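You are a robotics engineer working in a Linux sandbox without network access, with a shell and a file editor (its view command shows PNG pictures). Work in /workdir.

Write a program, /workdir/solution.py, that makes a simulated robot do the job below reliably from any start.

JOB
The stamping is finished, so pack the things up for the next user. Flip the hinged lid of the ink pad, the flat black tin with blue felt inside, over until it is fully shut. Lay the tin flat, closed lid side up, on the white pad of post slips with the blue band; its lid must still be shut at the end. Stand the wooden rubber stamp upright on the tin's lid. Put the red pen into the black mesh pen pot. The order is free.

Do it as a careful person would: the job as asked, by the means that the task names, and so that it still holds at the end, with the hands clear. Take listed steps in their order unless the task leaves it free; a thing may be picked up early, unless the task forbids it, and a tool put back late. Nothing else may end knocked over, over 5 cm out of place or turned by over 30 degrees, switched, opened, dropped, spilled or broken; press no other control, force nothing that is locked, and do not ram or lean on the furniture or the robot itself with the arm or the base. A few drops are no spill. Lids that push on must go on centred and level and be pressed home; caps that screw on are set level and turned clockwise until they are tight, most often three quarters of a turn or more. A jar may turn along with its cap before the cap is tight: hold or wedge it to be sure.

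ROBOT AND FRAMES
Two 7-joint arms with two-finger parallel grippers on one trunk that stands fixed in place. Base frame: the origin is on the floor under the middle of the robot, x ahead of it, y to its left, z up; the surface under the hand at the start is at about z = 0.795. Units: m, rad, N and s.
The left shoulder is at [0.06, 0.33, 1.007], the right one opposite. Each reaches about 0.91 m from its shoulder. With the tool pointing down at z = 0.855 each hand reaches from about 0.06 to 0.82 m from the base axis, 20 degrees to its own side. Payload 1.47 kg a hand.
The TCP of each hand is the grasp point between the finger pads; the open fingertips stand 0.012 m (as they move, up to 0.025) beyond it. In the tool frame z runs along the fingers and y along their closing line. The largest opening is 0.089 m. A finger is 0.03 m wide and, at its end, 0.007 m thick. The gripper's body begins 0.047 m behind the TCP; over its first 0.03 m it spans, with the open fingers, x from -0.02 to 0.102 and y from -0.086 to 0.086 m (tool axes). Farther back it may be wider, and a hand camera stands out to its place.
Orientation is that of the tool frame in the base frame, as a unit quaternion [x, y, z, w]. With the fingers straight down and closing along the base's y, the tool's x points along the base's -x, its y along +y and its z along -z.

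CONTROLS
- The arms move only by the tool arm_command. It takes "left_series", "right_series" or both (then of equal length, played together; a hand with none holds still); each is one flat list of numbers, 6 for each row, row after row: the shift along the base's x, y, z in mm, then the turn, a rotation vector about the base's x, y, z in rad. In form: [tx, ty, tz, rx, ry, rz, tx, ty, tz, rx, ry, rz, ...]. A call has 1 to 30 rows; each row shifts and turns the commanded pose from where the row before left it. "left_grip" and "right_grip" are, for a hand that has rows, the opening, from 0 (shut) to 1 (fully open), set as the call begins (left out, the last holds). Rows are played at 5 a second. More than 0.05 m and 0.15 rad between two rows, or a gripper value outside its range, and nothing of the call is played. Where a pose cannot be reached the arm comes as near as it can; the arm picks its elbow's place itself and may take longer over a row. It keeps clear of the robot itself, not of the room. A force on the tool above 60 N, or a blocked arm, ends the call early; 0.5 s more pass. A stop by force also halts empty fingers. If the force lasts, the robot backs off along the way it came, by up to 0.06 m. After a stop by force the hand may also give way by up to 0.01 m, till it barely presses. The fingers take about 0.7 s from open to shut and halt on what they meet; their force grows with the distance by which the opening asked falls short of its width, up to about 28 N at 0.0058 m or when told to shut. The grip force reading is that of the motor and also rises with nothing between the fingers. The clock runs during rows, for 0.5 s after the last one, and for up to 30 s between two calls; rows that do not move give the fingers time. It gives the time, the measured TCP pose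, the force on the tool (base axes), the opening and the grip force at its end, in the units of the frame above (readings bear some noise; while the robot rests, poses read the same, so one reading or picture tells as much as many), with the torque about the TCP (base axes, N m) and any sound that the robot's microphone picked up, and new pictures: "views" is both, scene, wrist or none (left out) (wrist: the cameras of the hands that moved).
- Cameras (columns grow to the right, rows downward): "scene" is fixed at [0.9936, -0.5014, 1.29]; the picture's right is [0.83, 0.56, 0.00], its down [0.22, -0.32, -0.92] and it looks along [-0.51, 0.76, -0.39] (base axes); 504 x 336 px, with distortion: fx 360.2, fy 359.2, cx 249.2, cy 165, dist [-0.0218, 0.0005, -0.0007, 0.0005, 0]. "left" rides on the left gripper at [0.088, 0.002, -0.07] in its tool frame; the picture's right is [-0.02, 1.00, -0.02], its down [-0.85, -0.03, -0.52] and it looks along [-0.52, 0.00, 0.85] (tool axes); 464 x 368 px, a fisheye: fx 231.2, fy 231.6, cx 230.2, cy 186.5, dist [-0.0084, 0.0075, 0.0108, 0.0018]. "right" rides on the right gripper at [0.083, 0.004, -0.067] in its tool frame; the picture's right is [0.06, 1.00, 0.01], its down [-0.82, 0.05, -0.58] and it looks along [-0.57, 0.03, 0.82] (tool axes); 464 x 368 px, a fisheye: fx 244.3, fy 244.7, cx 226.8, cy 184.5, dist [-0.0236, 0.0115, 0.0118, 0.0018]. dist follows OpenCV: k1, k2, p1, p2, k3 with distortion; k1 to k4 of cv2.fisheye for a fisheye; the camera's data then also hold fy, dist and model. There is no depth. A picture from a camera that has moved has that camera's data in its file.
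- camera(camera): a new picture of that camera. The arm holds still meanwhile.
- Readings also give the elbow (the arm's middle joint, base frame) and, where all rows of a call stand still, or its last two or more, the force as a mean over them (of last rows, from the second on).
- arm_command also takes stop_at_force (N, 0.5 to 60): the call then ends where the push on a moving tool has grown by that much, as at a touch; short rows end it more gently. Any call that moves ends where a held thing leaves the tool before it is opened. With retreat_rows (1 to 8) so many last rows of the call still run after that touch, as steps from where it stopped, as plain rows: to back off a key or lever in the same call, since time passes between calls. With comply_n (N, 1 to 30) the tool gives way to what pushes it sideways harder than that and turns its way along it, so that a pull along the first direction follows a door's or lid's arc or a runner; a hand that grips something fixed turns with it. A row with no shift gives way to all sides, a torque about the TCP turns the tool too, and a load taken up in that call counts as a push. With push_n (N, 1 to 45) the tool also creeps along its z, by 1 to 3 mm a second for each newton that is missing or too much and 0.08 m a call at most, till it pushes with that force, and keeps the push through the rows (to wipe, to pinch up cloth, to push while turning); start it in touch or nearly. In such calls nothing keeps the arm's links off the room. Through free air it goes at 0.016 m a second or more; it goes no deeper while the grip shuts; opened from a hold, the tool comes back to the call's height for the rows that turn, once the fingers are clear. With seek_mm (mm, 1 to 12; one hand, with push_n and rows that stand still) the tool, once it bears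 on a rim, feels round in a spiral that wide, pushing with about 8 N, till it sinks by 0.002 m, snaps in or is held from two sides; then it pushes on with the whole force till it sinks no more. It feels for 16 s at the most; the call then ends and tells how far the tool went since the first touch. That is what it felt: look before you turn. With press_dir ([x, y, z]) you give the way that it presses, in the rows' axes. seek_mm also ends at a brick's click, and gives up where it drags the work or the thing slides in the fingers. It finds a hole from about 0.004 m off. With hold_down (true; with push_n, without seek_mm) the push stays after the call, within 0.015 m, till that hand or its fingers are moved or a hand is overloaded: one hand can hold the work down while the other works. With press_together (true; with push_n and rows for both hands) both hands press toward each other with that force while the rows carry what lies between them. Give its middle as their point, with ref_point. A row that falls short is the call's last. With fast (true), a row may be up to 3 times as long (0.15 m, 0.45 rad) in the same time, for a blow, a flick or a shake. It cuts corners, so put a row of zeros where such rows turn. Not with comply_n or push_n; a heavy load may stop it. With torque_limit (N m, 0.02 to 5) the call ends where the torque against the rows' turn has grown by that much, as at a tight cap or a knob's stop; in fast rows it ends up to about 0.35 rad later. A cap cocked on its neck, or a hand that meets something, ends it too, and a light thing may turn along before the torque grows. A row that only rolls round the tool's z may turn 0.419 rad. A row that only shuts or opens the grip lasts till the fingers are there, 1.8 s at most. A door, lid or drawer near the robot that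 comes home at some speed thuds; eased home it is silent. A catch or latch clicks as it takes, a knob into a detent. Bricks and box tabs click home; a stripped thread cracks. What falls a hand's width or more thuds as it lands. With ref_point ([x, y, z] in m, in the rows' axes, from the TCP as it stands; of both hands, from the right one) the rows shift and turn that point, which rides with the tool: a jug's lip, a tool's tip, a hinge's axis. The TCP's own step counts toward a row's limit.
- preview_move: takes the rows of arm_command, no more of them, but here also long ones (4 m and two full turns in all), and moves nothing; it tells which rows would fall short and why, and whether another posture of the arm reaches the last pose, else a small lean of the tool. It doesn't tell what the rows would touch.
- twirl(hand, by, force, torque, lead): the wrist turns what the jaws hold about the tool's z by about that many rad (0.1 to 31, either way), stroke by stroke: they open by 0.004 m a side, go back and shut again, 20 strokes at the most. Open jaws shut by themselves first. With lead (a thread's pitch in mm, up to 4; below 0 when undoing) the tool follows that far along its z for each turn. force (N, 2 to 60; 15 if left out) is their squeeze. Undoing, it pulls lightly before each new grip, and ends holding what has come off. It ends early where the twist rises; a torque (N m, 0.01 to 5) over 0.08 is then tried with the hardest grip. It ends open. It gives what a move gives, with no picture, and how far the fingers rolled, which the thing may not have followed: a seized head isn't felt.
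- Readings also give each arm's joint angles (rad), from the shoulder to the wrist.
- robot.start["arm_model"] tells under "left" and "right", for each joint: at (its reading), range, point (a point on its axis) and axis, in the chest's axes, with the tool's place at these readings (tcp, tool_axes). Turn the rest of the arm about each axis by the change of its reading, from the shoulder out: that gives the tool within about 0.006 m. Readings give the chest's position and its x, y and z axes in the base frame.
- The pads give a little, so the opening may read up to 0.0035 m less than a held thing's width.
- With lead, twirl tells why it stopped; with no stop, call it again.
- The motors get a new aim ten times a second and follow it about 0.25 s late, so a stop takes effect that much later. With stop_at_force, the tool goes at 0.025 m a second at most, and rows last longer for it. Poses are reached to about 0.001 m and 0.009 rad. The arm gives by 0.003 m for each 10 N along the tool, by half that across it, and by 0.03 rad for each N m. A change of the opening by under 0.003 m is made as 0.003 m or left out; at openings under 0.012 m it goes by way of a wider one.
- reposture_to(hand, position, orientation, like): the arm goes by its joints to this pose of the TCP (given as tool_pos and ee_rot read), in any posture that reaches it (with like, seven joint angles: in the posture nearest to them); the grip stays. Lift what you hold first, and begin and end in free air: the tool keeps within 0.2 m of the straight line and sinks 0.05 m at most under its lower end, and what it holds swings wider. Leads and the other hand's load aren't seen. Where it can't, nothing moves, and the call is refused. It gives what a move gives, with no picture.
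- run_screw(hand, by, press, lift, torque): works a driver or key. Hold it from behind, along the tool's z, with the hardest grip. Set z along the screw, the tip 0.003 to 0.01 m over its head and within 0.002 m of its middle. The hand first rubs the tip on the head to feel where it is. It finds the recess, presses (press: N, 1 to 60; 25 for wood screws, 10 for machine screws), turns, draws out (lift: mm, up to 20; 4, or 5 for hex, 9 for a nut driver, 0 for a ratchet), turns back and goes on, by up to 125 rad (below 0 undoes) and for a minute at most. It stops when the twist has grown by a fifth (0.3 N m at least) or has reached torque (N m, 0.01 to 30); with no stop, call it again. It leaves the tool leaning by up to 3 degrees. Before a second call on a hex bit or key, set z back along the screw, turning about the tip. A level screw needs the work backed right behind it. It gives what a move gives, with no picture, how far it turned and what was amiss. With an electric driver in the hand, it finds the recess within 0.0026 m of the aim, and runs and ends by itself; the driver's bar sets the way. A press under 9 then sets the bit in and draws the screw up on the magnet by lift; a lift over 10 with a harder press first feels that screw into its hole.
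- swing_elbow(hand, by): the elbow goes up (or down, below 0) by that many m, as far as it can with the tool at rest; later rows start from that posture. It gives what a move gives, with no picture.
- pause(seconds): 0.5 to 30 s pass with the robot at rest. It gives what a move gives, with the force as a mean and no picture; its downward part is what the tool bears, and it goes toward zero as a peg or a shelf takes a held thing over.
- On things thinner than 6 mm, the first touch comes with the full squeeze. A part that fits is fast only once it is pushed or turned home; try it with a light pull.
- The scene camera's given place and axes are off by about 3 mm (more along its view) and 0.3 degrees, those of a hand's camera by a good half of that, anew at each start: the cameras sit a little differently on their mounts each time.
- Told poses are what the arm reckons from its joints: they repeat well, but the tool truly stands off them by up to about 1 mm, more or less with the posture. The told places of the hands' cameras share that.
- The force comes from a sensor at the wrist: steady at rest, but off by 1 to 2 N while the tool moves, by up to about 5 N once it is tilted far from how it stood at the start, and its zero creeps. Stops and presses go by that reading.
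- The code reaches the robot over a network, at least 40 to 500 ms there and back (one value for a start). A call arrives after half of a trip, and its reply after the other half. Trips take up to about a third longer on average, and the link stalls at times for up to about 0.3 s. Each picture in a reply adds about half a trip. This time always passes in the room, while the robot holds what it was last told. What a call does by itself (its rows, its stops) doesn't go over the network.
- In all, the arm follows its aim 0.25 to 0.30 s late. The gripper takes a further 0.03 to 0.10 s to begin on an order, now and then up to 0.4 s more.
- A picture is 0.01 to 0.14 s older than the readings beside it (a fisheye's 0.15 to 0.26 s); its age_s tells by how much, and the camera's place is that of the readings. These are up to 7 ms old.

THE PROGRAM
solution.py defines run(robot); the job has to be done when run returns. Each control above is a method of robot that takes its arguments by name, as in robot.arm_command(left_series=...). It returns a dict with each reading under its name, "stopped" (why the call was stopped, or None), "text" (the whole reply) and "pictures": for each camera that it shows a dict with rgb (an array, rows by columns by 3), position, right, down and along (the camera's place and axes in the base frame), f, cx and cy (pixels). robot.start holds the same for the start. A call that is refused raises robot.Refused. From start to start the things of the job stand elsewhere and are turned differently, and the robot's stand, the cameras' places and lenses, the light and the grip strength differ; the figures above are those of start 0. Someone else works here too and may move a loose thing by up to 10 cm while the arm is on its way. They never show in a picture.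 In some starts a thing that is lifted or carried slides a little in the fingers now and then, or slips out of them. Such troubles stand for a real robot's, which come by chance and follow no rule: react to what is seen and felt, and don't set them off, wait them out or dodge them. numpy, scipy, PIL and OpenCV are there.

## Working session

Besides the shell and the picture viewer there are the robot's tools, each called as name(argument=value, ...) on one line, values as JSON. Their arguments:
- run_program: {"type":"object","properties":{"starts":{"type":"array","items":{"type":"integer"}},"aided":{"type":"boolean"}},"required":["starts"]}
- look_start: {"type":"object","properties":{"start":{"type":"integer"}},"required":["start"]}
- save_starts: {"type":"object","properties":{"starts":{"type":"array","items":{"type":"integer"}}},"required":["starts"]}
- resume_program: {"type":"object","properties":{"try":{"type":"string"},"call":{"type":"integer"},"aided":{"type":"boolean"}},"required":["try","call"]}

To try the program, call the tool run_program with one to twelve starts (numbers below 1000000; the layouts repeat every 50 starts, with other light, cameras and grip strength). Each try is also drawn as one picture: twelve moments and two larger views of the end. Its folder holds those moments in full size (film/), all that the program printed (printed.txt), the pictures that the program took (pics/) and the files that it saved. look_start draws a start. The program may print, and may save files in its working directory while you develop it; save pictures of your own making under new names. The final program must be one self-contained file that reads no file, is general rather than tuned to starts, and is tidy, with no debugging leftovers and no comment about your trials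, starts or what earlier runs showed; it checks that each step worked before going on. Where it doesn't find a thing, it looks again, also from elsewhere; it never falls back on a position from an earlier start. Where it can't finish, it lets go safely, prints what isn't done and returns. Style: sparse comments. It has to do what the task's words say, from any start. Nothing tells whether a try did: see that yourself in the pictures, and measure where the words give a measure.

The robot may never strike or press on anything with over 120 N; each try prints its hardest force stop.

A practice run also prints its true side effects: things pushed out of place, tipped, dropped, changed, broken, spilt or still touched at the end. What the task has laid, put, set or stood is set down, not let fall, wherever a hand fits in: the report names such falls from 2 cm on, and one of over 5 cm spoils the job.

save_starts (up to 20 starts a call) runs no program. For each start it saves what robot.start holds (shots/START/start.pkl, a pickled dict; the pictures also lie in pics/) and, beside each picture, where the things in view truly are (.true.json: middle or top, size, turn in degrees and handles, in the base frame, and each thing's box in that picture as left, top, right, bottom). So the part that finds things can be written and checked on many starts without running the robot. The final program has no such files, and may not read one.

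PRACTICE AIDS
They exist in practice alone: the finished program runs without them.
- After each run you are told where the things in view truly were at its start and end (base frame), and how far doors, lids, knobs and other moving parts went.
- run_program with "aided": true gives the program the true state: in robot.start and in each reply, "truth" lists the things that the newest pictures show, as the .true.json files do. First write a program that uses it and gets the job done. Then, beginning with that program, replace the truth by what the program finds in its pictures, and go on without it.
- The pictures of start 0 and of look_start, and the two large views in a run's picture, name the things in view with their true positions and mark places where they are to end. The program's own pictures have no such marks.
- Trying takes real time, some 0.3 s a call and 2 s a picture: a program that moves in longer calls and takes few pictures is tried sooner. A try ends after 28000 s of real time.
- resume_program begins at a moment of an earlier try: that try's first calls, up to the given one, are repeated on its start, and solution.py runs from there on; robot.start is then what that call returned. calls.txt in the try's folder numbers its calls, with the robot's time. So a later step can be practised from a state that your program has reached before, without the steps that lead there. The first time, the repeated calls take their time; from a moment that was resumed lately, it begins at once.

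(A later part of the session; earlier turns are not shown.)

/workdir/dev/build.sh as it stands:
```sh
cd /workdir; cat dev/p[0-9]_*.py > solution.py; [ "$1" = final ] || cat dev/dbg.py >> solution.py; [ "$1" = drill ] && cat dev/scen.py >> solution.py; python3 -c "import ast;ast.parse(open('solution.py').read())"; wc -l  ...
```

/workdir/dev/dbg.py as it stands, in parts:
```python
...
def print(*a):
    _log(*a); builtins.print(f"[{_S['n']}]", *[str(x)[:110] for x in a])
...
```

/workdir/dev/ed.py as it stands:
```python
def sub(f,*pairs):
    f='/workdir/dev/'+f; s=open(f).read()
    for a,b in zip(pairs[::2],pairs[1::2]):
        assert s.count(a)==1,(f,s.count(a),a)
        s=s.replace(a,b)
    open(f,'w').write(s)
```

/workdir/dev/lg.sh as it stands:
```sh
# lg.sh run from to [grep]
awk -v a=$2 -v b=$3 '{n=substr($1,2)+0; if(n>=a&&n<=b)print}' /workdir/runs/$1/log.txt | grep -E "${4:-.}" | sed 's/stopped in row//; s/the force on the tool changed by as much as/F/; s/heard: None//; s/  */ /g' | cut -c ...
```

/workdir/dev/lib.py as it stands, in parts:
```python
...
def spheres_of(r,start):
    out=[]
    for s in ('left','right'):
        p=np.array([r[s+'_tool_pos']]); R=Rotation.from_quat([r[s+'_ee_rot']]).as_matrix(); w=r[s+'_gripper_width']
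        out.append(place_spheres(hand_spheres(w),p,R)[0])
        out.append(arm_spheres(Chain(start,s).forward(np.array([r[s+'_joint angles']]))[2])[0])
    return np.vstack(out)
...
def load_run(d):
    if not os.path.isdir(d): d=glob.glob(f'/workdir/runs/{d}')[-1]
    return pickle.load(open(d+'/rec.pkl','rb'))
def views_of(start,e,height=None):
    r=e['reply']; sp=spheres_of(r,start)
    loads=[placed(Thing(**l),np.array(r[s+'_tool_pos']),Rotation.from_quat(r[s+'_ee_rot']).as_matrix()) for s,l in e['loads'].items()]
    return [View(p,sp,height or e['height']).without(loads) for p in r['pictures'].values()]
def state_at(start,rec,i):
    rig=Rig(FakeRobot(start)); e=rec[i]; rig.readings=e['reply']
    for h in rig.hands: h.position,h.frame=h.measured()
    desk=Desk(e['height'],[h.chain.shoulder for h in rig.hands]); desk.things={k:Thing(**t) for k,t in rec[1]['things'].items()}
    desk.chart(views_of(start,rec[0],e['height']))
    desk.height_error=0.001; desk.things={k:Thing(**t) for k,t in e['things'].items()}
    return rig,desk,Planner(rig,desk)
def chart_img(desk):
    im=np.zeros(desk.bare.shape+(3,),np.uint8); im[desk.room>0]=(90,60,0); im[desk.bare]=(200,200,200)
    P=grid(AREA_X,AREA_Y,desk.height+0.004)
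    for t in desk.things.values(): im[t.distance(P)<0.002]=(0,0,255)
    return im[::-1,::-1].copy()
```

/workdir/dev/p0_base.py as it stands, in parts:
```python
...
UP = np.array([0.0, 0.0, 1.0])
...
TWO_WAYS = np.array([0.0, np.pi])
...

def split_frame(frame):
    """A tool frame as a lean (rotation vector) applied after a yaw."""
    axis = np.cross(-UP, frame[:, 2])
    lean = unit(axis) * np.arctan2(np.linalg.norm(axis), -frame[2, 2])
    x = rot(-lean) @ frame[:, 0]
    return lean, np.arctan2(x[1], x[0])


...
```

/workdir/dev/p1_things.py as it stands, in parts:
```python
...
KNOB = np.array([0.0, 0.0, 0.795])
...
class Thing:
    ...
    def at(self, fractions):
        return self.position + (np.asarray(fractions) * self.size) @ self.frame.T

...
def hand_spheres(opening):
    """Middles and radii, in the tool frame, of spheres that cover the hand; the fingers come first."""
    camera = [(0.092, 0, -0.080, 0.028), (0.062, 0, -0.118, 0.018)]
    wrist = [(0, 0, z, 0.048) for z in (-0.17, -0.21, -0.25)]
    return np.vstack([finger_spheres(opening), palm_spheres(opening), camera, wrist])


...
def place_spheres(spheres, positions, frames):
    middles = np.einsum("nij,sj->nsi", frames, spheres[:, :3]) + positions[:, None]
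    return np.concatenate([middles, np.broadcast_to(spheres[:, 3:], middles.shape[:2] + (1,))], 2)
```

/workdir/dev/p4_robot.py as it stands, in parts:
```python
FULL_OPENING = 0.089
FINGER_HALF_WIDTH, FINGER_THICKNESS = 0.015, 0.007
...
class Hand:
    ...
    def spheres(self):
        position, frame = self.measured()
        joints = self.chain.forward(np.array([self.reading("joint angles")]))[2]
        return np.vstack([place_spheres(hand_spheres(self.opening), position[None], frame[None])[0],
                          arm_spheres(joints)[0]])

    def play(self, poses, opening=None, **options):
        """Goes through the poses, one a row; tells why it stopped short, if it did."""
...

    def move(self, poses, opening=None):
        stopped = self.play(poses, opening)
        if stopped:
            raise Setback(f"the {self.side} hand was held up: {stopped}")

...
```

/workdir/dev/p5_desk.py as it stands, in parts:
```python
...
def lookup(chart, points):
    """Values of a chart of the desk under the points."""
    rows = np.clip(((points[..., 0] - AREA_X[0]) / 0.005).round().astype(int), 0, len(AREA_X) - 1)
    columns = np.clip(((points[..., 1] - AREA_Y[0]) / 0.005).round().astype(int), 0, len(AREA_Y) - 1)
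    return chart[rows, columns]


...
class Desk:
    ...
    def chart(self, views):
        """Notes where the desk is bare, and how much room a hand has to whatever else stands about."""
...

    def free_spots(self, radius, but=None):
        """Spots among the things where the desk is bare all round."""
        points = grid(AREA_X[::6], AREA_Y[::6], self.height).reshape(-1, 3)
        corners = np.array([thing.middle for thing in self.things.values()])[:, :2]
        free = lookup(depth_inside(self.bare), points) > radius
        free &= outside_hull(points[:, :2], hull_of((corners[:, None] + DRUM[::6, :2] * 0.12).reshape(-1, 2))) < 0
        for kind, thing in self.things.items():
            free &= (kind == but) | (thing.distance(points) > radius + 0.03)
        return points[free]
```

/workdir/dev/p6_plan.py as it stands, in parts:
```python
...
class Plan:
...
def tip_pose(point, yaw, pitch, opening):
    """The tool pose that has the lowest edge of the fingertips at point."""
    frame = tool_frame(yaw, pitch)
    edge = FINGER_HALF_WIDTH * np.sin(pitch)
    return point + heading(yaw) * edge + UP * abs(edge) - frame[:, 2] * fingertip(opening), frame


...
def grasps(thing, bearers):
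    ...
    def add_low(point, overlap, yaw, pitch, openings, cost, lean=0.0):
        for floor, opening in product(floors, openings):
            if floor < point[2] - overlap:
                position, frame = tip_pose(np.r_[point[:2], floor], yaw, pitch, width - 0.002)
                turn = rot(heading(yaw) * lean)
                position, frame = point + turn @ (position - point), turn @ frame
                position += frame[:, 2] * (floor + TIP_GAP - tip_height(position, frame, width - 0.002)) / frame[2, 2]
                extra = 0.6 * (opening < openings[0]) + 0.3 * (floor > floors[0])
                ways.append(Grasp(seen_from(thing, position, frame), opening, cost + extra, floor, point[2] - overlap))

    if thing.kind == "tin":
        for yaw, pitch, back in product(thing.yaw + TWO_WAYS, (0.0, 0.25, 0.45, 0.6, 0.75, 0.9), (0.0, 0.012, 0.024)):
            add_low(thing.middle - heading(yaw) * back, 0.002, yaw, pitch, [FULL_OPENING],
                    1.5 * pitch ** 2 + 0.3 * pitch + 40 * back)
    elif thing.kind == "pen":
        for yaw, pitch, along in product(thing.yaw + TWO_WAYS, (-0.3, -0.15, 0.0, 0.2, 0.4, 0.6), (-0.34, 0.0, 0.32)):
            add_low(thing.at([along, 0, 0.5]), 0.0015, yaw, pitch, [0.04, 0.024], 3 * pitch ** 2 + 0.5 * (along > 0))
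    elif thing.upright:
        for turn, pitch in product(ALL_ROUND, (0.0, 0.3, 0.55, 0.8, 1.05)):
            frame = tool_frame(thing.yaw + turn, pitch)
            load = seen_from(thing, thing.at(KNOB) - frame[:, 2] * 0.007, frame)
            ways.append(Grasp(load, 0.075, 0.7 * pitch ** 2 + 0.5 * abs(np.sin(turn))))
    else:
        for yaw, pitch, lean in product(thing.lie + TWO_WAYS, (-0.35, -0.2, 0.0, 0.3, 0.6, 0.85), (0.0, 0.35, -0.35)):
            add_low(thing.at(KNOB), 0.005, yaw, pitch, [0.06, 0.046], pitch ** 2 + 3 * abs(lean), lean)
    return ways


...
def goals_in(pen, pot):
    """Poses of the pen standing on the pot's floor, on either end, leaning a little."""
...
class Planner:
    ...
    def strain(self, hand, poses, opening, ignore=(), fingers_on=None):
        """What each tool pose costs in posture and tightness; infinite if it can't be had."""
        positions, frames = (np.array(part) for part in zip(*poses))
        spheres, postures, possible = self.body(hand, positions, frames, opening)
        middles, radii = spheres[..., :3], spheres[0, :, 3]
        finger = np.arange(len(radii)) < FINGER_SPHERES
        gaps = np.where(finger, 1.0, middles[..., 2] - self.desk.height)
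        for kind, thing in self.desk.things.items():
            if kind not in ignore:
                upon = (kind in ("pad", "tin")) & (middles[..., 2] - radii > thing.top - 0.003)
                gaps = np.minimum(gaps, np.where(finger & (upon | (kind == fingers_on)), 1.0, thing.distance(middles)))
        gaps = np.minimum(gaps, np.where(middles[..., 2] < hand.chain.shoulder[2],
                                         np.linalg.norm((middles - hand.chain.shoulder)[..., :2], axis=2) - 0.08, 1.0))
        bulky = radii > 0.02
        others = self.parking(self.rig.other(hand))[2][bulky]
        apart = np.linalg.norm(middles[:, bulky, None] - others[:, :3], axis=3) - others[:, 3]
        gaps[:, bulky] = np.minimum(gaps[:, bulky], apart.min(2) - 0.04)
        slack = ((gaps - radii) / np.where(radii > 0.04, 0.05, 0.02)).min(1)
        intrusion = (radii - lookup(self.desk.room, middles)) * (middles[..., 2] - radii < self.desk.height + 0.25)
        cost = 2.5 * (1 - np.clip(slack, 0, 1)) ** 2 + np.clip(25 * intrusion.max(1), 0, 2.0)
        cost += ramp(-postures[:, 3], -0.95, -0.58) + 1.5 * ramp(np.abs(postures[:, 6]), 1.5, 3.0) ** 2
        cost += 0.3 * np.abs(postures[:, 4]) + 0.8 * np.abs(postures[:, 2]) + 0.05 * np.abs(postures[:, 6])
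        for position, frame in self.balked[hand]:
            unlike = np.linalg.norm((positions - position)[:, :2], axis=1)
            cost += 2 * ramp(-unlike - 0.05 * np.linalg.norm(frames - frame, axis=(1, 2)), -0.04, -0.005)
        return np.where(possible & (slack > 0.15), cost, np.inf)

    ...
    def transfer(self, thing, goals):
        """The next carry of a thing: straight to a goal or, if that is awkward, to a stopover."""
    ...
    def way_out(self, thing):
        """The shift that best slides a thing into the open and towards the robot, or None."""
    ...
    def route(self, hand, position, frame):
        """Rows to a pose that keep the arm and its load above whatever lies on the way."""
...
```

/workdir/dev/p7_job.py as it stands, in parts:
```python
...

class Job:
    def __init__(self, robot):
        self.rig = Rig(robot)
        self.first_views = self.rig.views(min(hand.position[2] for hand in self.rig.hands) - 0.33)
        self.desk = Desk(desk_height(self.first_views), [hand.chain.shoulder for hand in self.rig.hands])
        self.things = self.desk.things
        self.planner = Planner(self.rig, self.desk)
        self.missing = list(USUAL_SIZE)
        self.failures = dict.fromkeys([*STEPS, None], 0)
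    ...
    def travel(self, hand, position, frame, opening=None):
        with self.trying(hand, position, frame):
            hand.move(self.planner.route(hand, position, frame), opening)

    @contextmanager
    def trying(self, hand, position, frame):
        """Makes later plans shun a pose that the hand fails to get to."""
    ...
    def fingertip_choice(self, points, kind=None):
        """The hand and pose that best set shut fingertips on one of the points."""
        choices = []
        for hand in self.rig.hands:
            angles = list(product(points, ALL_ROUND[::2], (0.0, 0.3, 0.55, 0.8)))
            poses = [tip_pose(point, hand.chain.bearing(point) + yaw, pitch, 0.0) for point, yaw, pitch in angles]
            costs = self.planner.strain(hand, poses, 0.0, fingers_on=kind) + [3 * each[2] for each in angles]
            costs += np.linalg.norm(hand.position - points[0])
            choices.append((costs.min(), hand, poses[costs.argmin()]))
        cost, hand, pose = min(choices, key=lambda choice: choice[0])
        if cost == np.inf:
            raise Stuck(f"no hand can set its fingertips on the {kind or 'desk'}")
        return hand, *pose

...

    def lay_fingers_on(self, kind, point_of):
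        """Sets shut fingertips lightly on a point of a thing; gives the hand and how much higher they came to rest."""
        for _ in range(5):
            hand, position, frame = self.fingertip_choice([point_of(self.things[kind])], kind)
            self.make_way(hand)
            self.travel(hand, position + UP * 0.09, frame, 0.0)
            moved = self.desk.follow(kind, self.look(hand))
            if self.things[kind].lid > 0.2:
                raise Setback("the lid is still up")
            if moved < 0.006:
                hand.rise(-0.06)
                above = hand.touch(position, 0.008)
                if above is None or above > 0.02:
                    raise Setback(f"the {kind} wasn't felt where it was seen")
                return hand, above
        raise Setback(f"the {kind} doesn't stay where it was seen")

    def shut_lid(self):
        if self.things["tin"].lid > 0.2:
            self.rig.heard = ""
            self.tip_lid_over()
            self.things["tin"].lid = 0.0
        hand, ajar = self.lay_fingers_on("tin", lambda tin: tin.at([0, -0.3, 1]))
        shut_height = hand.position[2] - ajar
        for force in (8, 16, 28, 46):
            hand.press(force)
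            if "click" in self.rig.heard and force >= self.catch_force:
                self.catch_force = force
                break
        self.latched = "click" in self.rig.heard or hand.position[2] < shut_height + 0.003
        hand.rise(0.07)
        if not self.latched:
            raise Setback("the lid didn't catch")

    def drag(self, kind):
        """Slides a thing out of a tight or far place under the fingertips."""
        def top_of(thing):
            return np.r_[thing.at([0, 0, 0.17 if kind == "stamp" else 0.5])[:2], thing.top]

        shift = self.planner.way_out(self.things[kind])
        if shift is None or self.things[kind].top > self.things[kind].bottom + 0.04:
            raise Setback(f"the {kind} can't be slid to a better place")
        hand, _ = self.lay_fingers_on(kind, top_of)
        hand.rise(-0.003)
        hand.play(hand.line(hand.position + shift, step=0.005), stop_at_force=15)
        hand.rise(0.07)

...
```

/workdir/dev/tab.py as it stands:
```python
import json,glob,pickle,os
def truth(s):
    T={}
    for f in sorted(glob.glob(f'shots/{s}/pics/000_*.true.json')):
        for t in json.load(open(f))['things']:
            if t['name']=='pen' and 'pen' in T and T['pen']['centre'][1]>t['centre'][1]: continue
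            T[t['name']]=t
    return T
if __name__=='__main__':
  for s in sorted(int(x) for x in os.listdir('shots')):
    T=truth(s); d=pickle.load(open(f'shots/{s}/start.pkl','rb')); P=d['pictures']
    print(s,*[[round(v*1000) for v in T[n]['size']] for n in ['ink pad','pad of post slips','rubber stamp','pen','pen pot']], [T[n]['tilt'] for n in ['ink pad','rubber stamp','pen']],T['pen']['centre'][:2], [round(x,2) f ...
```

run_program(starts=[50,52,54,55,57,58,59,61], aided=true)

```text
start 50: the program ran to its end; ended at 717 s after 298 calls; force stops 3, the hardest at 60 N; side effects: none; picture: runs/013_start50/film.png
truly, at the start (base frame, m): ink pad lid middle [0.615, 0.056, 0.841], turned to 93.3 degrees (shut 0.0, open 179.0); ink pad middle [0.598, 0.01, 0.802], turned -20.0 degrees; pad of post slips middle [0.839, 0.179, 0.799], turned 81.0 degrees; rubber stamp middle [0.637, 0.156, 0.836], turned 69.0 degrees; pen middle [0.51, 0.527, 0.8], turned 60.0 degrees; pen pot middle [0.771, 0.559, 0.844], turned -42.0 degrees
truly, at the end (base frame, m): ink pad lid middle [0.845, 0.18, 0.819], turned to -0.0 degrees (shut 0.0, open 179.0); ink pad middle [0.845, 0.18, 0.812], turned -3.0 degrees; pad of post slips middle [0.839, 0.179, 0.799], turned 81.0 degrees; rubber stamp middle [0.847, 0.182, 0.862], turned 148.0 degrees; pen middle [0.776, 0.662, 0.799], turned -149.0 degrees; pen pot middle [0.764, 0.532, 0.844], turned -37.0 degrees; stapler arm middle [0.842, -0.329, 0.84], turned to -0.0 degrees (shut 0.0, open 9.0)
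truly, parts that move: ink pad lid turns from 0 (shut) to 179 (open) degrees: 93.3 at the start, -0 to 93.3 on the way, -0 at the end; stapler arm turns from 0 (shut) to 9 (open) degrees: -0 at the start, -0 to -0 on the way, -0 at the end; cable flap turns from 0 (shut) to 105 (open) degrees: 70.4 at the start, 70.4 to 70.4 on the way, 70.4 at the end
[49] Setback: drill: tin.
[64] Setback: the fingers shut to 0 mm, which isn't the tin.
[90] Setback: drill: pen.
[145] Setback: drill: stamp.
[160] Setback: the fingers shut to 29 mm, which isn't the stamp.
[176] Setback: the fingers shut to 0 mm, which isn't the stamp.
[181] Setback: the stamp can't be slid to a better place.
[186] Making room: no hand can take the pen to its place.
[196] Setback: the pen wasn't felt where it was seen.
[203] Setback: the left hand was held up: stopped in row 15 (left hand): the force on the tool passed its limit at 6
[216] Setback: the fingers came down on something at the pen.
[233] Setback: the fingers came down on something at the pen.
[290] Setback: the left hand was held up: stopped in row 21 (left hand): the force on the tool passed its limit at 6
[295] Setback: the left hand was held up: it fell short.
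[298] Not done: putting the pen into the pot.

start 52: the program ran to its end; ended at 471 s after 203 calls; force stops 0; side effects: none; picture: runs/013_start52/film.png
truly, at the start (base frame, m): ink pad lid middle [0.496, -0.458, 0.854], turned to 74.4 degrees (shut 0.0, open 179.0); ink pad middle [0.502, -0.493, 0.814], turned 10.0 degrees; pad of post slips middle [0.707, -0.145, 0.812], turned -55.0 degrees; rubber stamp middle [0.442, -0.212, 0.848], turned 113.0 degrees; pen middle [0.613, 0.035, 0.813], turned -105.0 degrees; pen pot middle [0.625, 0.268, 0.863], turned 121.0 degrees
truly, at the end (base frame, m): ink pad lid middle [0.716, -0.157, 0.831], turned to -0.0 degrees (shut 0.0, open 179.0); ink pad middle [0.716, -0.157, 0.824], turned -56.0 degrees; pad of post slips middle [0.707, -0.145, 0.812], turned -55.0 degrees; rubber stamp middle [0.715, -0.153, 0.874], turned 123.0 degrees; pen middle [0.631, 0.269, 0.88], turned 6.0 degrees; pen pot middle [0.625, 0.268, 0.863], turned 121.0 degrees
truly, parts that move: ink pad lid turns from 0 (shut) to 179 (open) degrees: 74.4 at the start, -0 to 74.4 on the way, -0 at the end; stapler arm turns from 0 (shut) to 9 (open) degrees: -0 at the start, -0 to -0 on the way, -0 at the end; cable flap turns from 0 (shut) to 105 (open) degrees: 82.7 at the start, 82.7 to 82.7 on the way, 82.7 at the end
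[46] Setback: the tin slipped out of the fingers.
[105] Setback: drill: pen.
[148] Setback: drill: stamp.

start 54: the program ran to its end; ended at 509 s after 223 calls; force stops 0; side effects: stamp was dropped, not set down; picture: runs/013_start54/film.png
truly, at the start (base frame, m): ink pad lid middle [0.553, -0.217, 0.826], turned to 91.7 degrees (shut 0.0, open 179.0); ink pad middle [0.523, -0.181, 0.787], turned -141.0 degrees; pad of post slips middle [0.457, 0.191, 0.785], turned -91.0 degrees; rubber stamp middle [0.351, 0.211, 0.82], turned -137.0 degrees; pen middle [0.292, -0.002, 0.786], turned 104.0 degrees; pen pot middle [0.648, 0.081, 0.835], turned -123.0 degrees
truly, at the end (base frame, m): ink pad lid middle [0.463, 0.19, 0.804], turned to -0.0 degrees (shut 0.0, open 179.0); ink pad middle [0.463, 0.19, 0.797], turned -91.0 degrees; pad of post slips middle [0.457, 0.191, 0.785], turned -91.0 degrees; rubber stamp middle [0.461, 0.191, 0.846], turned -93.0 degrees; pen middle [0.656, 0.087, 0.849], turned 59.0 degrees; pen pot middle [0.65, 0.081, 0.835], turned -123.0 degrees; pen middle [0.515, -0.786, 0.786], turned -7.0 degrees; stapler arm middle [0.749, -0.51, 0.823], turned to -0.0 degrees (shut 0.0, open 9.0)
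truly, parts that move: ink pad lid turns from 0 (shut) to 179 (open) degrees: 91.7 at the start, -0 to 91.7 on the way, -0 at the end; stapler arm turns from 0 (shut) to 9 (open) degrees: -0 at the start, -0 to -0 on the way, -0 at the end; cable flap turns from 0 (shut) to 105 (open) degrees: 77.3 at the start, 77.3 to 77.3 on the way, 77.3 at the end
[54] Setback: drill: tin.
[65] Making room: no hand can take the tin to its place.
[110] Setback: drill: pen.
[193] Setback: drill: stamp.

start 55: the program ran to its end; ended at 526 s after 222 calls; force stops 0; side effects: none; picture: runs/013_start55/film.png
truly, at the start (base frame, m): ink pad lid middle [0.428, -0.29, 0.77], turned to 80.0 degrees (shut 0.0, open 179.0); ink pad middle [0.444, -0.322, 0.734], turned 27.0 degrees; pad of post slips middle [0.537, -0.125, 0.732], turned -178.0 degrees; rubber stamp middle [0.382, -0.165, 0.765], turned -127.0 degrees; pen middle [0.39, 0.016, 0.732], turned -37.0 degrees; pen pot middle [0.711, 0.103, 0.776], turned 129.0 degrees
truly, at the end (base frame, m): ink pad lid middle [0.54, -0.124, 0.749], turned to -0.0 degrees (shut 0.0, open 179.0); ink pad middle [0.54, -0.124, 0.743], turned 1.0 degrees; pad of post slips middle [0.537, -0.125, 0.732], turned -178.0 degrees; rubber stamp middle [0.541, -0.122, 0.788], turned -75.0 degrees; pen middle [0.711, 0.094, 0.79], turned 145.0 degrees; pen pot middle [0.712, 0.103, 0.776], turned 129.0 degrees; pen middle [0.494, -0.702, 0.732], turned -13.0 degrees; highlighter middle [0.464, -0.754, 0.736], turned -21.0 degrees; stapler arm middle [0.674, -0.52, 0.766], turned to -0.0 degrees (shut 0.0, open 9.0); stapler middle [0.675, -0.518, 0.743], turned -97.0 degrees
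truly, parts that move: ink pad lid turns from 0 (shut) to 179 (open) degrees: 80 at the start, -0 to 80 on the way, -0 at the end; stapler arm turns from 0 (shut) to 9 (open) degrees: -0 at the start, -0 to -0 on the way, -0 at the end; cable flap turns from 0 (shut) to 105 (open) degrees: 94.1 at the start, 94.1 to 94.1 on the way, 94.1 at the end
[48] Setback: drill: tin.
[51] Making room: no hand can take the tin to its place.
[91] Setback: drill: pen.
[174] Setback: drill: stamp.
[191] Setback: the stamp slipped out of the fingers.

start 57: the program ran to its end; ended at 394 s after 162 calls; force stops 0; side effects: none; picture: runs/013_start57/film.png
truly, at the start (base frame, m): ink pad lid middle [0.257, -0.502, 0.741], turned to 89.6 degrees (shut 0.0, open 179.0); ink pad middle [0.23, -0.532, 0.706], turned -43.0 degrees; pad of post slips middle [0.622, -0.603, 0.703], turned 57.0 degrees; rubber stamp middle [0.485, -0.286, 0.735], turned 8.0 degrees; pen middle [0.588, -0.104, 0.704], turned -16.0 degrees; pen pot middle [0.714, -0.234, 0.745], turned 154.0 degrees; pen middle [0.041, -0.91, 0.704], turned -51.0 degrees; highlighter middle [-0.025, -0.909, 0.707], turned -67.0 degrees
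truly, at the end (base frame, m): ink pad lid middle [0.624, -0.601, 0.72], turned to -0.0 degrees (shut 0.0, open 179.0); ink pad middle [0.624, -0.601, 0.714], turned 57.0 degrees; pad of post slips middle [0.622, -0.603, 0.703], turned 57.0 degrees; rubber stamp middle [0.624, -0.6, 0.758], turned 58.0 degrees; pen middle [0.713, -0.24, 0.757], turned -87.0 degrees; pen pot middle [0.713, -0.234, 0.745], turned 154.0 degrees
truly, parts that move: ink pad lid turns from 0 (shut) to 179 (open) degrees: 89.6 at the start, -0 to 89.6 on the way, -0 at the end; stapler arm turns from 0 (shut) to 9 (open) degrees: -0 at the start, -0 to -0 on the way, -0 at the end; cable flap turns from 0 (shut) to 105 (open) degrees: 97.3 at the start, 97.3 to 97.3 on the way, 97.3 at the end
[45] Setback: drill: tin.
[99] Setback: the pen slipped out of the fingers.
[138] Setback: the stamp slipped out of the fingers.

start 58: the program ran to its end; ended at 423 s after 192 calls; force stops 0; side effects: none; picture: runs/013_start58/film.png
truly, at the start (base frame, m): ink pad lid middle [0.575, -0.596, 0.82], turned to 90.5 degrees (shut 0.0, open 179.0); ink pad middle [0.56, -0.553, 0.781], turned -161.0 degrees; pad of post slips middle [0.468, -0.165, 0.778], turned -36.0 degrees; rubber stamp middle [0.435, -0.293, 0.814], turned -170.0 degrees; pen middle [0.432, 0.024, 0.779], turned -87.0 degrees; pen pot middle [0.712, 0.06, 0.823], turned -177.0 degrees
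truly, at the end (base frame, m): ink pad lid middle [0.468, -0.164, 0.798], turned to -0.0 degrees (shut 0.0, open 179.0); ink pad middle [0.468, -0.164, 0.79], turned 145.0 degrees; pad of post slips middle [0.47, -0.164, 0.778], turned -36.0 degrees; rubber stamp middle [0.467, -0.166, 0.84], turned 144.0 degrees; pen middle [0.718, 0.064, 0.837], turned 170.0 degrees; pen pot middle [0.712, 0.06, 0.823], turned -177.0 degrees
truly, parts that move: ink pad lid turns from 0 (shut) to 179 (open) degrees: 90.5 at the start, -0 to 90.5 on the way, -0 at the end; stapler arm turns from 0 (shut) to 9 (open) degrees: -0 at the start, -0 to -0 on the way, -0 at the end; cable flap turns from 0 (shut) to 105 (open) degrees: 104.9 at the start, 104.9 to 104.9 on the way, 104.9 at the end
[44] Setback: drill: tin.
[100] Setback: drill: pen.
[167] Setback: drill: stamp.

start 59: the program ran to its end; ended at 429 s after 207 calls; force stops 0; side effects: none; picture: runs/013_start59/film.png
truly, at the start (base frame, m): ink pad lid middle [0.565, -0.313, 0.757], turned to 83.9 degrees (shut 0.0, open 179.0); ink pad middle [0.546, -0.346, 0.721], turned -30.0 degrees; pad of post slips middle [0.586, 0.108, 0.719], turned 69.0 degrees; rubber stamp middle [0.498, 0.158, 0.752], turned -95.0 degrees; pen middle [0.606, 0.397, 0.719], turned 148.0 degrees; pen pot middle [0.83, 0.075, 0.762], turned 86.0 degrees
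truly, at the end (base frame, m): ink pad lid middle [0.591, 0.114, 0.737], turned to -0.0 degrees (shut 0.0, open 179.0); ink pad middle [0.591, 0.114, 0.73], turned -26.0 degrees; pad of post slips middle [0.585, 0.109, 0.719], turned 69.0 degrees; rubber stamp middle [0.589, 0.119, 0.775], turned 65.0 degrees; pen middle [0.832, 0.083, 0.776], turned -169.0 degrees; pen pot middle [0.829, 0.075, 0.762], turned 86.0 degrees; pen middle [0.604, -0.65, 0.719], turned -11.0 degrees; highlighter middle [0.583, -0.741, 0.723], turned -5.0 degrees
truly, parts that move: ink pad lid turns from 0 (shut) to 179 (open) degrees: 83.9 at the start, -0 to 83.9 on the way, -0 at the end; stapler arm turns from 0 (shut) to 9 (open) degrees: -0 at the start, -0 to -0 on the way, -0 at the end; cable flap turns from 0 (shut) to 105 (open) degrees: 89.1 at the start, 89.1 to 89.1 on the way, 89.1 at the end
[44] Setback: drill: tin.
[61] Setback: the tin slipped out of the fingers.
[79] Setback: the pen slipped out of the fingers.
[180] Setback: drill: stamp.

start 61: the program ran to its end; ended at 678 s after 271 calls; force stops 0; side effects: none; picture: runs/013_start61/film.png
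truly, at the start (base frame, m): ink pad lid middle [0.521, -0.06, 0.761], turned to 94.2 degrees (shut 0.0, open 179.0); ink pad middle [0.564, -0.048, 0.726], turned 106.0 degrees; pad of post slips middle [0.865, 0.026, 0.723], turned 99.0 degrees; rubber stamp middle [0.641, 0.153, 0.757], turned -102.0 degrees; pen middle [0.574, 0.346, 0.724], turned -47.0 degrees; pen pot middle [0.704, 0.482, 0.769], turned -113.0 degrees
truly, at the end (base frame, m): ink pad lid middle [0.869, 0.027, 0.741], turned to -0.0 degrees (shut 0.0, open 179.0); ink pad middle [0.869, 0.027, 0.734], turned 132.0 degrees; pad of post slips middle [0.867, 0.026, 0.723], turned 98.0 degrees; rubber stamp middle [0.869, 0.028, 0.78], turned -108.0 degrees; pen middle [0.715, 0.529, 0.724], turned 173.0 degrees; pen pot middle [0.704, 0.481, 0.769], turned -113.0 degrees; stapler arm middle [0.747, -0.42, 0.759], turned to -0.0 degrees (shut 0.0, open 9.0)
truly, parts that move: ink pad lid turns from 0 (shut) to 179 (open) degrees: 94.2 at the start, -0 to 94.2 on the way, -0 at the end; stapler arm turns from 0 (shut) to 9 (open) degrees: -0 at the start, -0 to -0 on the way, -0 at the end; cable flap turns from 0 (shut) to 105 (open) degrees: 102.2 at the start, 102.2 to 102.2 on the way, 102.2 at the end
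[44] Setback: drill: tin.
[48] Making room: no hand can take the tin to its place.
[56] Setback: the tin wasn't felt where it was seen.
[81] Setback: drill: pen.
[90] Making room: no hand can take the pen to its place.
[90] Setback: no hand can set its fingertips on the pen.
[108] Setback: the tin wasn't felt where it was seen.
[113] Making room: no hand can set its fingertips on the pen.
[113] Setback: no hand can set its fingertips on the pen.
[205] Setback: drill: stamp.
[258] Making room: no hand can take the pen to its place.
[258] Setback: no hand can set its fingertips on the pen.
[271] Not done: putting the pen into the pot.
```

```bash
cd /workdir; W=135 sh dev/lg.sh 013_start50 50 65 'Setback|plan|touch|find tin' | sed 's/ q .*//'; W=135 sh dev/lg.sh 013_start50 146 177 'Setback|plan|touch|find stamp'| sed 's/ q .*//'; echo;  W=135 sh dev/lg.sh 013_start61 45 57 'Setback|plan|touch|find tin|way_out|stop'| sed 's/ q .*//'; W=135 sh dev/lg.sh 013_start54 193 223 'Setback|touch|find stamp'| sed 's/ q .*//'; python3 dev/pic.py 013_start50:52:scene:tin 013_start50:56:wrist:tin 013_start50:153:wrist:stamp 013_start61:48:scene:tin
```

```text
[52 118.5] find tin sc 0.91 at [0.823 0.096 0.807] yaw -10 tilt 14 size [116.4 75.5 15. ] lid 0 ERR [ 0. -1. -3.] yaw -1 tilt 12 0.1s
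[52 118.5] plan tin left final=True cost 2.44 (grasp 0.79) pitch 0.45->0.43 roll 0.13->0.07 to [0.84 0.18 0.812] 0.3s
[55 127.2] find tin sc 0.92 at [0.823 0.096 0.812] yaw -9 tilt 12 size [116.4 75.5 15. ] lid 0 ERR [-0. -1. 2.] yaw -0 tilt 12 0.0s
[57 129.8] find tin sc 0.93 at [0.822 0.097 0.812] yaw -9 tilt 12 size [116.4 75.5 15. ] lid 0 ERR [-1. -0. 2.] yaw -0 tilt 12 0.0s
[61 137.8] touch left None
[64 142.5] Setback: the fingers shut to 0 mm, which isn't the tin.
[149 331.7] find stamp sc 0.92 at [0.811 0.098 0.809] yaw -7 tilt 100 size [66.5 34.4 85.6] ERR [ 3. 7. -6.] yaw -1 tilt 101 1.2s
[149 331.7] plan stamp left final=False cost 4.20 (grasp 1.97) pitch -0.19->-0.19 roll 1.75->-0.05 to [0.67 0.37 0.814] 1.7s
[152 348.7] find stamp sc 0.91 at [0.807 0.095 0.817] yaw -6 tilt 100 size [66.5 34.4 85.6] ERR [-1. 4. 2.] yaw 0 tilt 101 0.0s
[154 351.2] find stamp sc 0.89 at [0.806 0.095 0.817] yaw -6 tilt 100 size [66.5 34.4 85.6] ERR [-2. 4. 2.] yaw 0 tilt 101 0.0s
[157 358.2] touch left 4.1
[160 361.9] Setback: the fingers shut to 29 mm, which isn't the stamp.
[165 373.1] find stamp sc 0.93 at [0.811 0.094 0.816] yaw -9 tilt 102 size [66.5 34.4 85.6] ERR [-1. 5. 1.] yaw -0 tilt 101 0.1s
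[165 373.1] plan stamp right final=True cost 5.36 (grasp 2.26) pitch 0.56->-1.16 roll 1.03->-2.90 to [0.828 0.177 0.862] 2.2s
[168 392.4] find stamp sc 0.91 at [0.812 0.094 0.816] yaw -9 tilt 102 size [66.5 34.4 85.6] ERR [0. 5. 1.] yaw -0 tilt 101 0.0s
[170 395.0] find stamp sc 0.90 at [0.812 0.094 0.816] yaw -10 tilt 101 size [66.5 34.4 85.6] ERR [0. 5. 1.] yaw -1 tilt 101 0.0s
[173 401.9] touch right None
[176 405.4] Setback: the fingers shut to 0 mm, which isn't the stamp.

[48 114.7] find tin sc 0.84 at [0.842 0.113 0.729] yaw 180 tilt 6 size [105.4 69.1 13.8] lid 0 ERR [-5. -1. -3.] yaw -0 tilt 8 3.5s
[48 114.7] plan none
[48 114.7] way_out [-0.05 0.087 0. ] 0.2s
[51 127.7] find tin sc 0.89 at [0.845 0.111 0.733] yaw -180 tilt 6 size [105.4 69.1 13.8] lid 0 ERR [-2. -3. 1.] yaw 0 tilt 8 0.0s
[53 130.1] find tin sc 0.88 at [0.846 0.111 0.733] yaw -180 tilt 5 size [105.4 69.1 13.8] lid 0 ERR [-1. -3. 1.] yaw 0 tilt 8 0.0s
[56 137.1] touch left None
[56 137.1] Setback: the tin wasn't felt where it was seen.
[193 436.4] Setback: drill: stamp.
[196 445.0] find stamp sc 0.88 at [0.477 0.15 0.822] yaw 88 tilt 89 size [63.1 33.3 84. ] ERR [2. 0. 1.] yaw -1 tilt 89 1.2s
[200 461.8] find stamp sc 0.73 at [0.466 0.15 0.822] yaw 89 tilt 89 size [63.1 33.3 84. ] ERR [-9. 0. 1.] yaw -0 tilt 89 0.0s
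[202 464.1] find stamp sc 0.82 at [0.47 0.15 0.822] yaw 88 tilt 89 size [63.1 33.3 84. ] ERR [-5. -0. 1.] yaw -1 tilt 89 0.0s
[205 470.4] touch left None
[217 496.4] touch left -5.8
[223 508.9] find stamp sc 0.89 at [0.465 0.191 0.846] yaw -92 tilt 0 size [63.1 33.3 84. ] ERR [ 4. -0. -0.] yaw 1 tilt 0 0.1s
```

View /workdir/view/a.png

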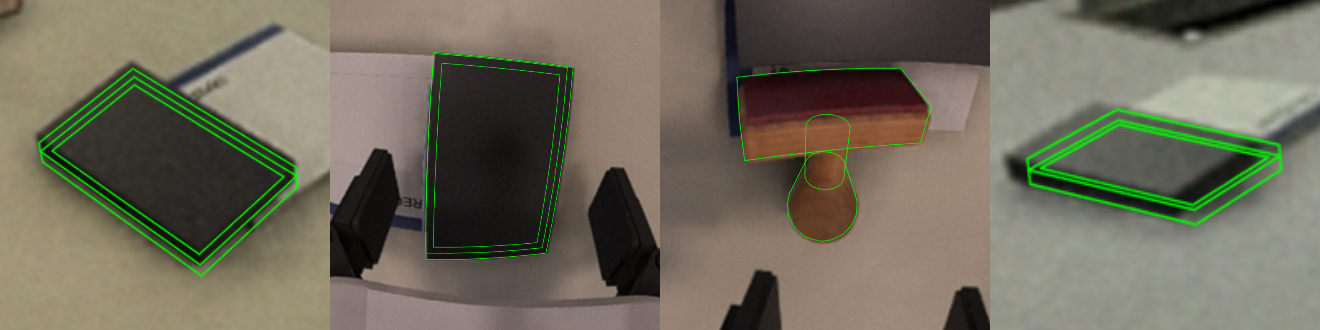

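```bash
cd /workdir/dev; python3 - <<'E'
from ed import sub
sub('p6_plan.py','''        for floor, opening in product(floors, openings):
            if floor < point[2] - overlap:
''','''        limit = point[2] - overlap - abs(np.sin(lean)) * (width / 2 + FINGER_THICKNESS)
        for floor, opening in product(floors, openings):
            if floor < limit:
''','''cost + extra, floor, point[2] - overlap))''','''cost + extra, floor, limit))''',
'''add_low(thing.at(KNOB), 0.005,''','''add_low(thing.at(KNOB), 0.004,''')
sub('p7_job.py','''            return np.r_[thing.at([0, 0, 0.17 if kind == "stamp" else 0.5])[:2], thing.top]
''','''            return np.r_[thing.at(UP * 0.17)[:2], thing.top] if kind == "stamp" else thing.at(UP)
''')
E
cd ..; cat > dev/t11.py <<'E'
exec(open('/workdir/dev/lib.py').read())
from multiprocessing import Pool
cv2.setNumThreads(1)
def one(d):
    start,rec=load_run(d); worst=(0,0,'')
    rig,desk,pl=state_at(start,rec,1)
    for i,e in enumerate(rec):
        if 'overview' in e['stack']:
            desk.things={k:Thing(**t) for k,t in rec[min(i+1,len(rec)-1)]['things'].items()}; desk.chart(views_of(start,e)); continue
        S=spheres_of(e['reply'],start)
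        x=(S[:,3]-lookup(desk.room,S))*(S[:,2]-S[:,3]<desk.height+0.25)
        if x.max()>worst[0]: worst=(round(x.max(),3),e['n'],e['stack'][-5],(S[x.argmax()]-[0,0,desk.height,0]).round(2).tolist())
    return d[5:],worst,chart_img(desk)
with Pool(2) as p: R=p.map(one,sorted(sum([glob.glob('runs/'+a) for a in sys.argv[1:]],[])))
R.sort(key=lambda r:-r[1][0])
for r in R[:10]: print(r[0],*r[1])
cv2.imwrite('view/a.png',np.hstack([r[2] for r in R[:4]]))
E
python3 dev/t11.py '009*' '010*' '013*';  W=135 sh dev/lg.sh 013_start50 186 296 'limit at|plan pen|find pen' | uniq -f2 | head -12
```

```text
013_start59 0.17 197 carry [0.28, 0.48, 0.31, 0.06]
013_start58 0.046 11 tip_lid_over [0.59, -0.64, 0.24, 0.04]
010_start26 0.031 54 reach_for [0.65, 0.12, 0.18, 0.01]
010_start28 0.018 17 lay_fingers_on [0.68, -0.34, 0.2, 0.01]
013_start50 0.018 189 lay_fingers_on [0.74, 0.7, 0.18, 0.01]
010_start23 0.008 19 lay_fingers_on [0.79, -0.46, 0.2, 0.01]
013_start55 0.005 202 reach_for [0.31, -0.28, 0.31, 0.06]
009_start16 0.002 84 reach_for [0.5, 0.42, 0.2, 0.01]
009_start10 0 0 
009_start14 0 0 
[186 432.7] find pen sc 0.84 at [0.784 0.65 0.799] yaw -150 tilt 0 size [133.9 9.7 9.8] ERR [ 4. 2. -1.] yaw -1 tilt 36 1.3s
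[189 444.8] find pen sc 0.54 at [0.785 0.646 0.799] yaw -147 tilt 0 size [133.9 9.7 9.8] ERR [ 5. -2. -1.] yaw 2 tilt 36 0.2s
[191 447.6] find pen sc 0.59 at [0.786 0.644 0.799] yaw -142 tilt 0 size [133.9 9.7 9.8] ERR [ 6. -4. -1.] yaw 7 tilt 36 0.2s
[193 450.3] find pen sc 0.55 at [0.786 0.643 0.799] yaw -142 tilt 0 size [133.9 9.7 9.8] ERR [ 6. -5. -1.] yaw 7 tilt 36 0.2s
[201 469.6] find pen sc 0.88 at [0.781 0.659 0.799] yaw -149 tilt 0 size [133.9 9.7 9.8] ERR [ 5. -3. 0.] yaw -0 tilt 36 0.1s
[201 469.6] plan pen left final=False cost 2.66 (grasp 1.84) pitch 0.60->0.60 roll 0.10->0.00 to [0.67 0.37 0.799] 1.2s
[203 480.2] stop: 15 (left hand): the force on the tool passed its limit at 60 [[0.7881, 0.6578, 0.9337]]
[203 480.2] Setback: the left hand was held up: 15 (left hand): the force on the tool passed its limit at 60 N (the readings are from a
[206 489.4] find pen sc 0.91 at [0.781 0.664 0.799] yaw -149 tilt 0 size [133.9 9.7 9.8] ERR [5. 2. 0.] yaw -0 tilt 36 0.1s
[206 489.4] plan pen left final=False cost 2.26 (grasp 1.49) pitch 0.40->0.40 roll 0.11->0.00 to [0.67 0.37 0.799] 1.2s
[209 500.5] find pen sc 0.89 at [0.779 0.662 0.799] yaw -149 tilt 0 size [133.9 9.7 9.8] ERR [ 3. -0. 0.] yaw -0 tilt 36 0.0s
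[211 503.2] find pen sc 0.88 at [0.779 0.662 0.799] yaw -149 tilt 0 size [133.9 9.7 9.8] ERR [ 3. -0. 0.] yaw -0 tilt 36 0.0s
```

View /workdir/view/a.png

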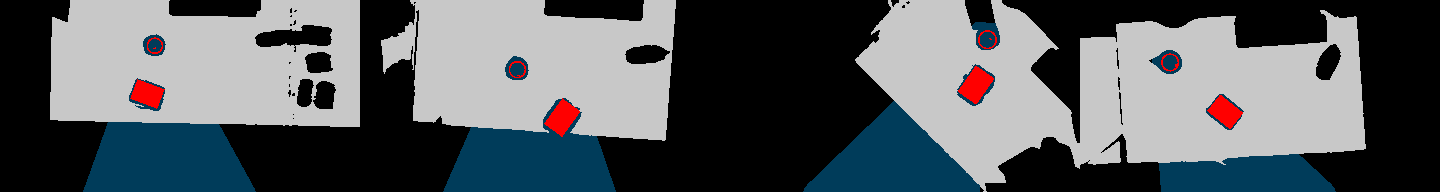

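```bash
cd /workdir/dev; python3 - <<'E'
from ed import sub
sub('p6_plan.py','''        intrusion = (radii - lookup(self.desk.room, middles)) * (middles[..., 2] - radii < self.desk.height + 0.25)
        cost = 2.5 * (1 - np.clip(slack, 0, 1)) ** 2 + np.clip(25 * intrusion.max(1), 0, 2.0)
''','''        cost = 2.5 * (1 - np.clip(slack, 0, 1)) ** 2 + np.clip(25 * self.desk.trespass(spheres), 0, 2.0)
''','''        for yaw, pitch, along in product(thing.yaw + TWO_WAYS, (-0.3, -0.15, 0.0, 0.2, 0.4, 0.6), (-0.34, 0.0, 0.32)):
''','''        pitches = (-0.3, -0.15, 0.0, 0.2, 0.4, 0.6, 0.85)
        for yaw, pitch, along in product(thing.yaw + TWO_WAYS, pitches, (-0.34, 0.0, 0.32)):
''')
sub('p5_desk.py','''    def free_spots(self''','''    def trespass(self, spheres):
        """How far each set of spheres gets, low down, beyond what is known to be clear."""
        low = spheres[..., 2] - spheres[..., 3] < self.height + 0.25
        return np.where(low, spheres[..., 3] - lookup(self.room, spheres), -1.0).max(-1)

    def free_spots(self''')
sub('p4_robot.py','''    def move(self, poses, opening=None):
        stopped = self.play(poses, opening)
''','''    def move(self, poses, opening=None, **options):
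        stopped = self.play(poses, opening, **options)
''')
sub('p7_job.py','''        with self.trying(hand, position, frame):
            hand.move(self.planner.route(hand, position, frame), opening)
''','''        """Goes to a pose, feeling its way over the last stretch if that leads close to anything unknown."""
        poses = self.planner.route(hand, position, frame)
        trespass = self.desk.trespass(place_spheres(hand_spheres(FULL_OPENING), *stacked(poses)))
        clear = len(np.trim_zeros(trespass < -0.015, "b"))
        with self.trying(hand, position, frame):
            hand.move(poses[:clear], opening)
            hand.move(poses[clear:], opening, stop_at_force=12)
''','''    def lay_fingers_on(self, kind, point_of):
        """Sets shut fingertips lightly on a point of a thing; gives the hand and how much higher they came to rest."""
''','''    def lay_fingers_on(self, kind, points_of):
        """Sets shut fingertips lightly on one of a thing's points; gives the hand and how much higher they rest."""
''','''[point_of(self.things[kind])], kind)''','''points_of(self.things[kind]), kind)''',
'''lambda tin: tin.at([0, -0.3, 1]))''','''lambda tin: tin.at([[0, -0.3, 1]]))''',
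'''        def top_of(thing):
            return np.r_[thing.at(UP * 0.17)[:2], thing.top] if kind == "stamp" else thing.at(UP)

''','','''self.lay_fingers_on(kind, top_of)''','''self.lay_fingers_on(kind, drag_points)''',
'''class Job:''','''def drag_points(thing):
    if thing.kind == "stamp":
        return [np.r_[thing.at(UP * 0.17)[:2], thing.top]]
    return thing.at([[along, 0, 1] for along in ((0.0, -0.4, 0.37) if thing.kind == "pen" else (0.0, -0.2, 0.2))])


class Job:''','''ALL_ROUND[::2], (0.0, 0.3, 0.55, 0.8)))
            poses = [tip_pose(''','''ALL_ROUND[::2], (0.0, 0.3, 0.55, 0.8, 1.05)))
            poses = [tip_pose(''')
sub('p0_base.py','''def split_frame(frame):''','''def stacked(poses):
    return [np.array(part) for part in zip(*poses)]


def split_frame(frame):''')
sub('p6_plan.py','''        positions, frames = (np.array(part) for part in zip(*poses))
        spheres''','''        positions, frames = stacked(poses)
        spheres''','''                positions, frames = (np.array(part) for part in zip(*poses))
''','''                positions, frames = stacked(poses)
''')
E
cd ..; python3 - <<'E'
exec(open('dev/lib.py').read())
print(np.__version__, np.trim_zeros(np.array([True,False,True,False]),'b'), np.trim_zeros(np.array([False,False]),'b'))
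for d,n in (('012_start33',159),('011_start33',164),('013_start61',258),('013_start50',287),('011_start50',200)):
    start,rec=load_run(d); i=[j for j,e in enumerate(rec) if e['n']>=n][0]
    rig,desk,pl=state_at(start,rec,i); t=desk.things['pen']
    p=pl.transfer(t,goals_in(t,desk.things['pot']))
    job=Job.__new__(Job); job.rig,job.planner=rig,pl
    try: h,pos,fr=job.fingertip_choice(drag_points(t),'pen'); r=(pos,np.arccos(-fr[2,2]))
    except Stuck: r=None
    print(d,t.middle,round(p.cost,2),r,pl.way_out(t))
E
```

```text
2.3.5 [ True False  True] []
012_start33 [0.9273 0.3775 0.7697] inf (array([0.9206, 0.3731, 0.7997]), np.float64(1.0500000000000003)) [-0.035  -0.0606  0.    ]
011_start33 [0.9434 0.3901 0.7698] inf None [-0.0707 -0.0707  0.    ]
013_start61 [0.7167 0.5287 0.7238] inf (array([0.6589, 0.5316, 0.7538]), np.float64(1.0500000000000003)) [-0.1  0.   0. ]
013_start50 [0.7818 0.6653 0.7994] 3.22 (array([0.7369, 0.6396, 0.8319]), np.float64(0.3000000000000009)) [-0.0866 -0.05    0.    ]
011_start50 [0.831  0.6603 0.7995] 7.59 (array([0.7767, 0.6603, 0.8329]), np.float64(0.55)) [-0.1  0.   0. ]
```

```bash
cd /workdir/dev; sh build.sh
```

```text
1851 solution.py
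```

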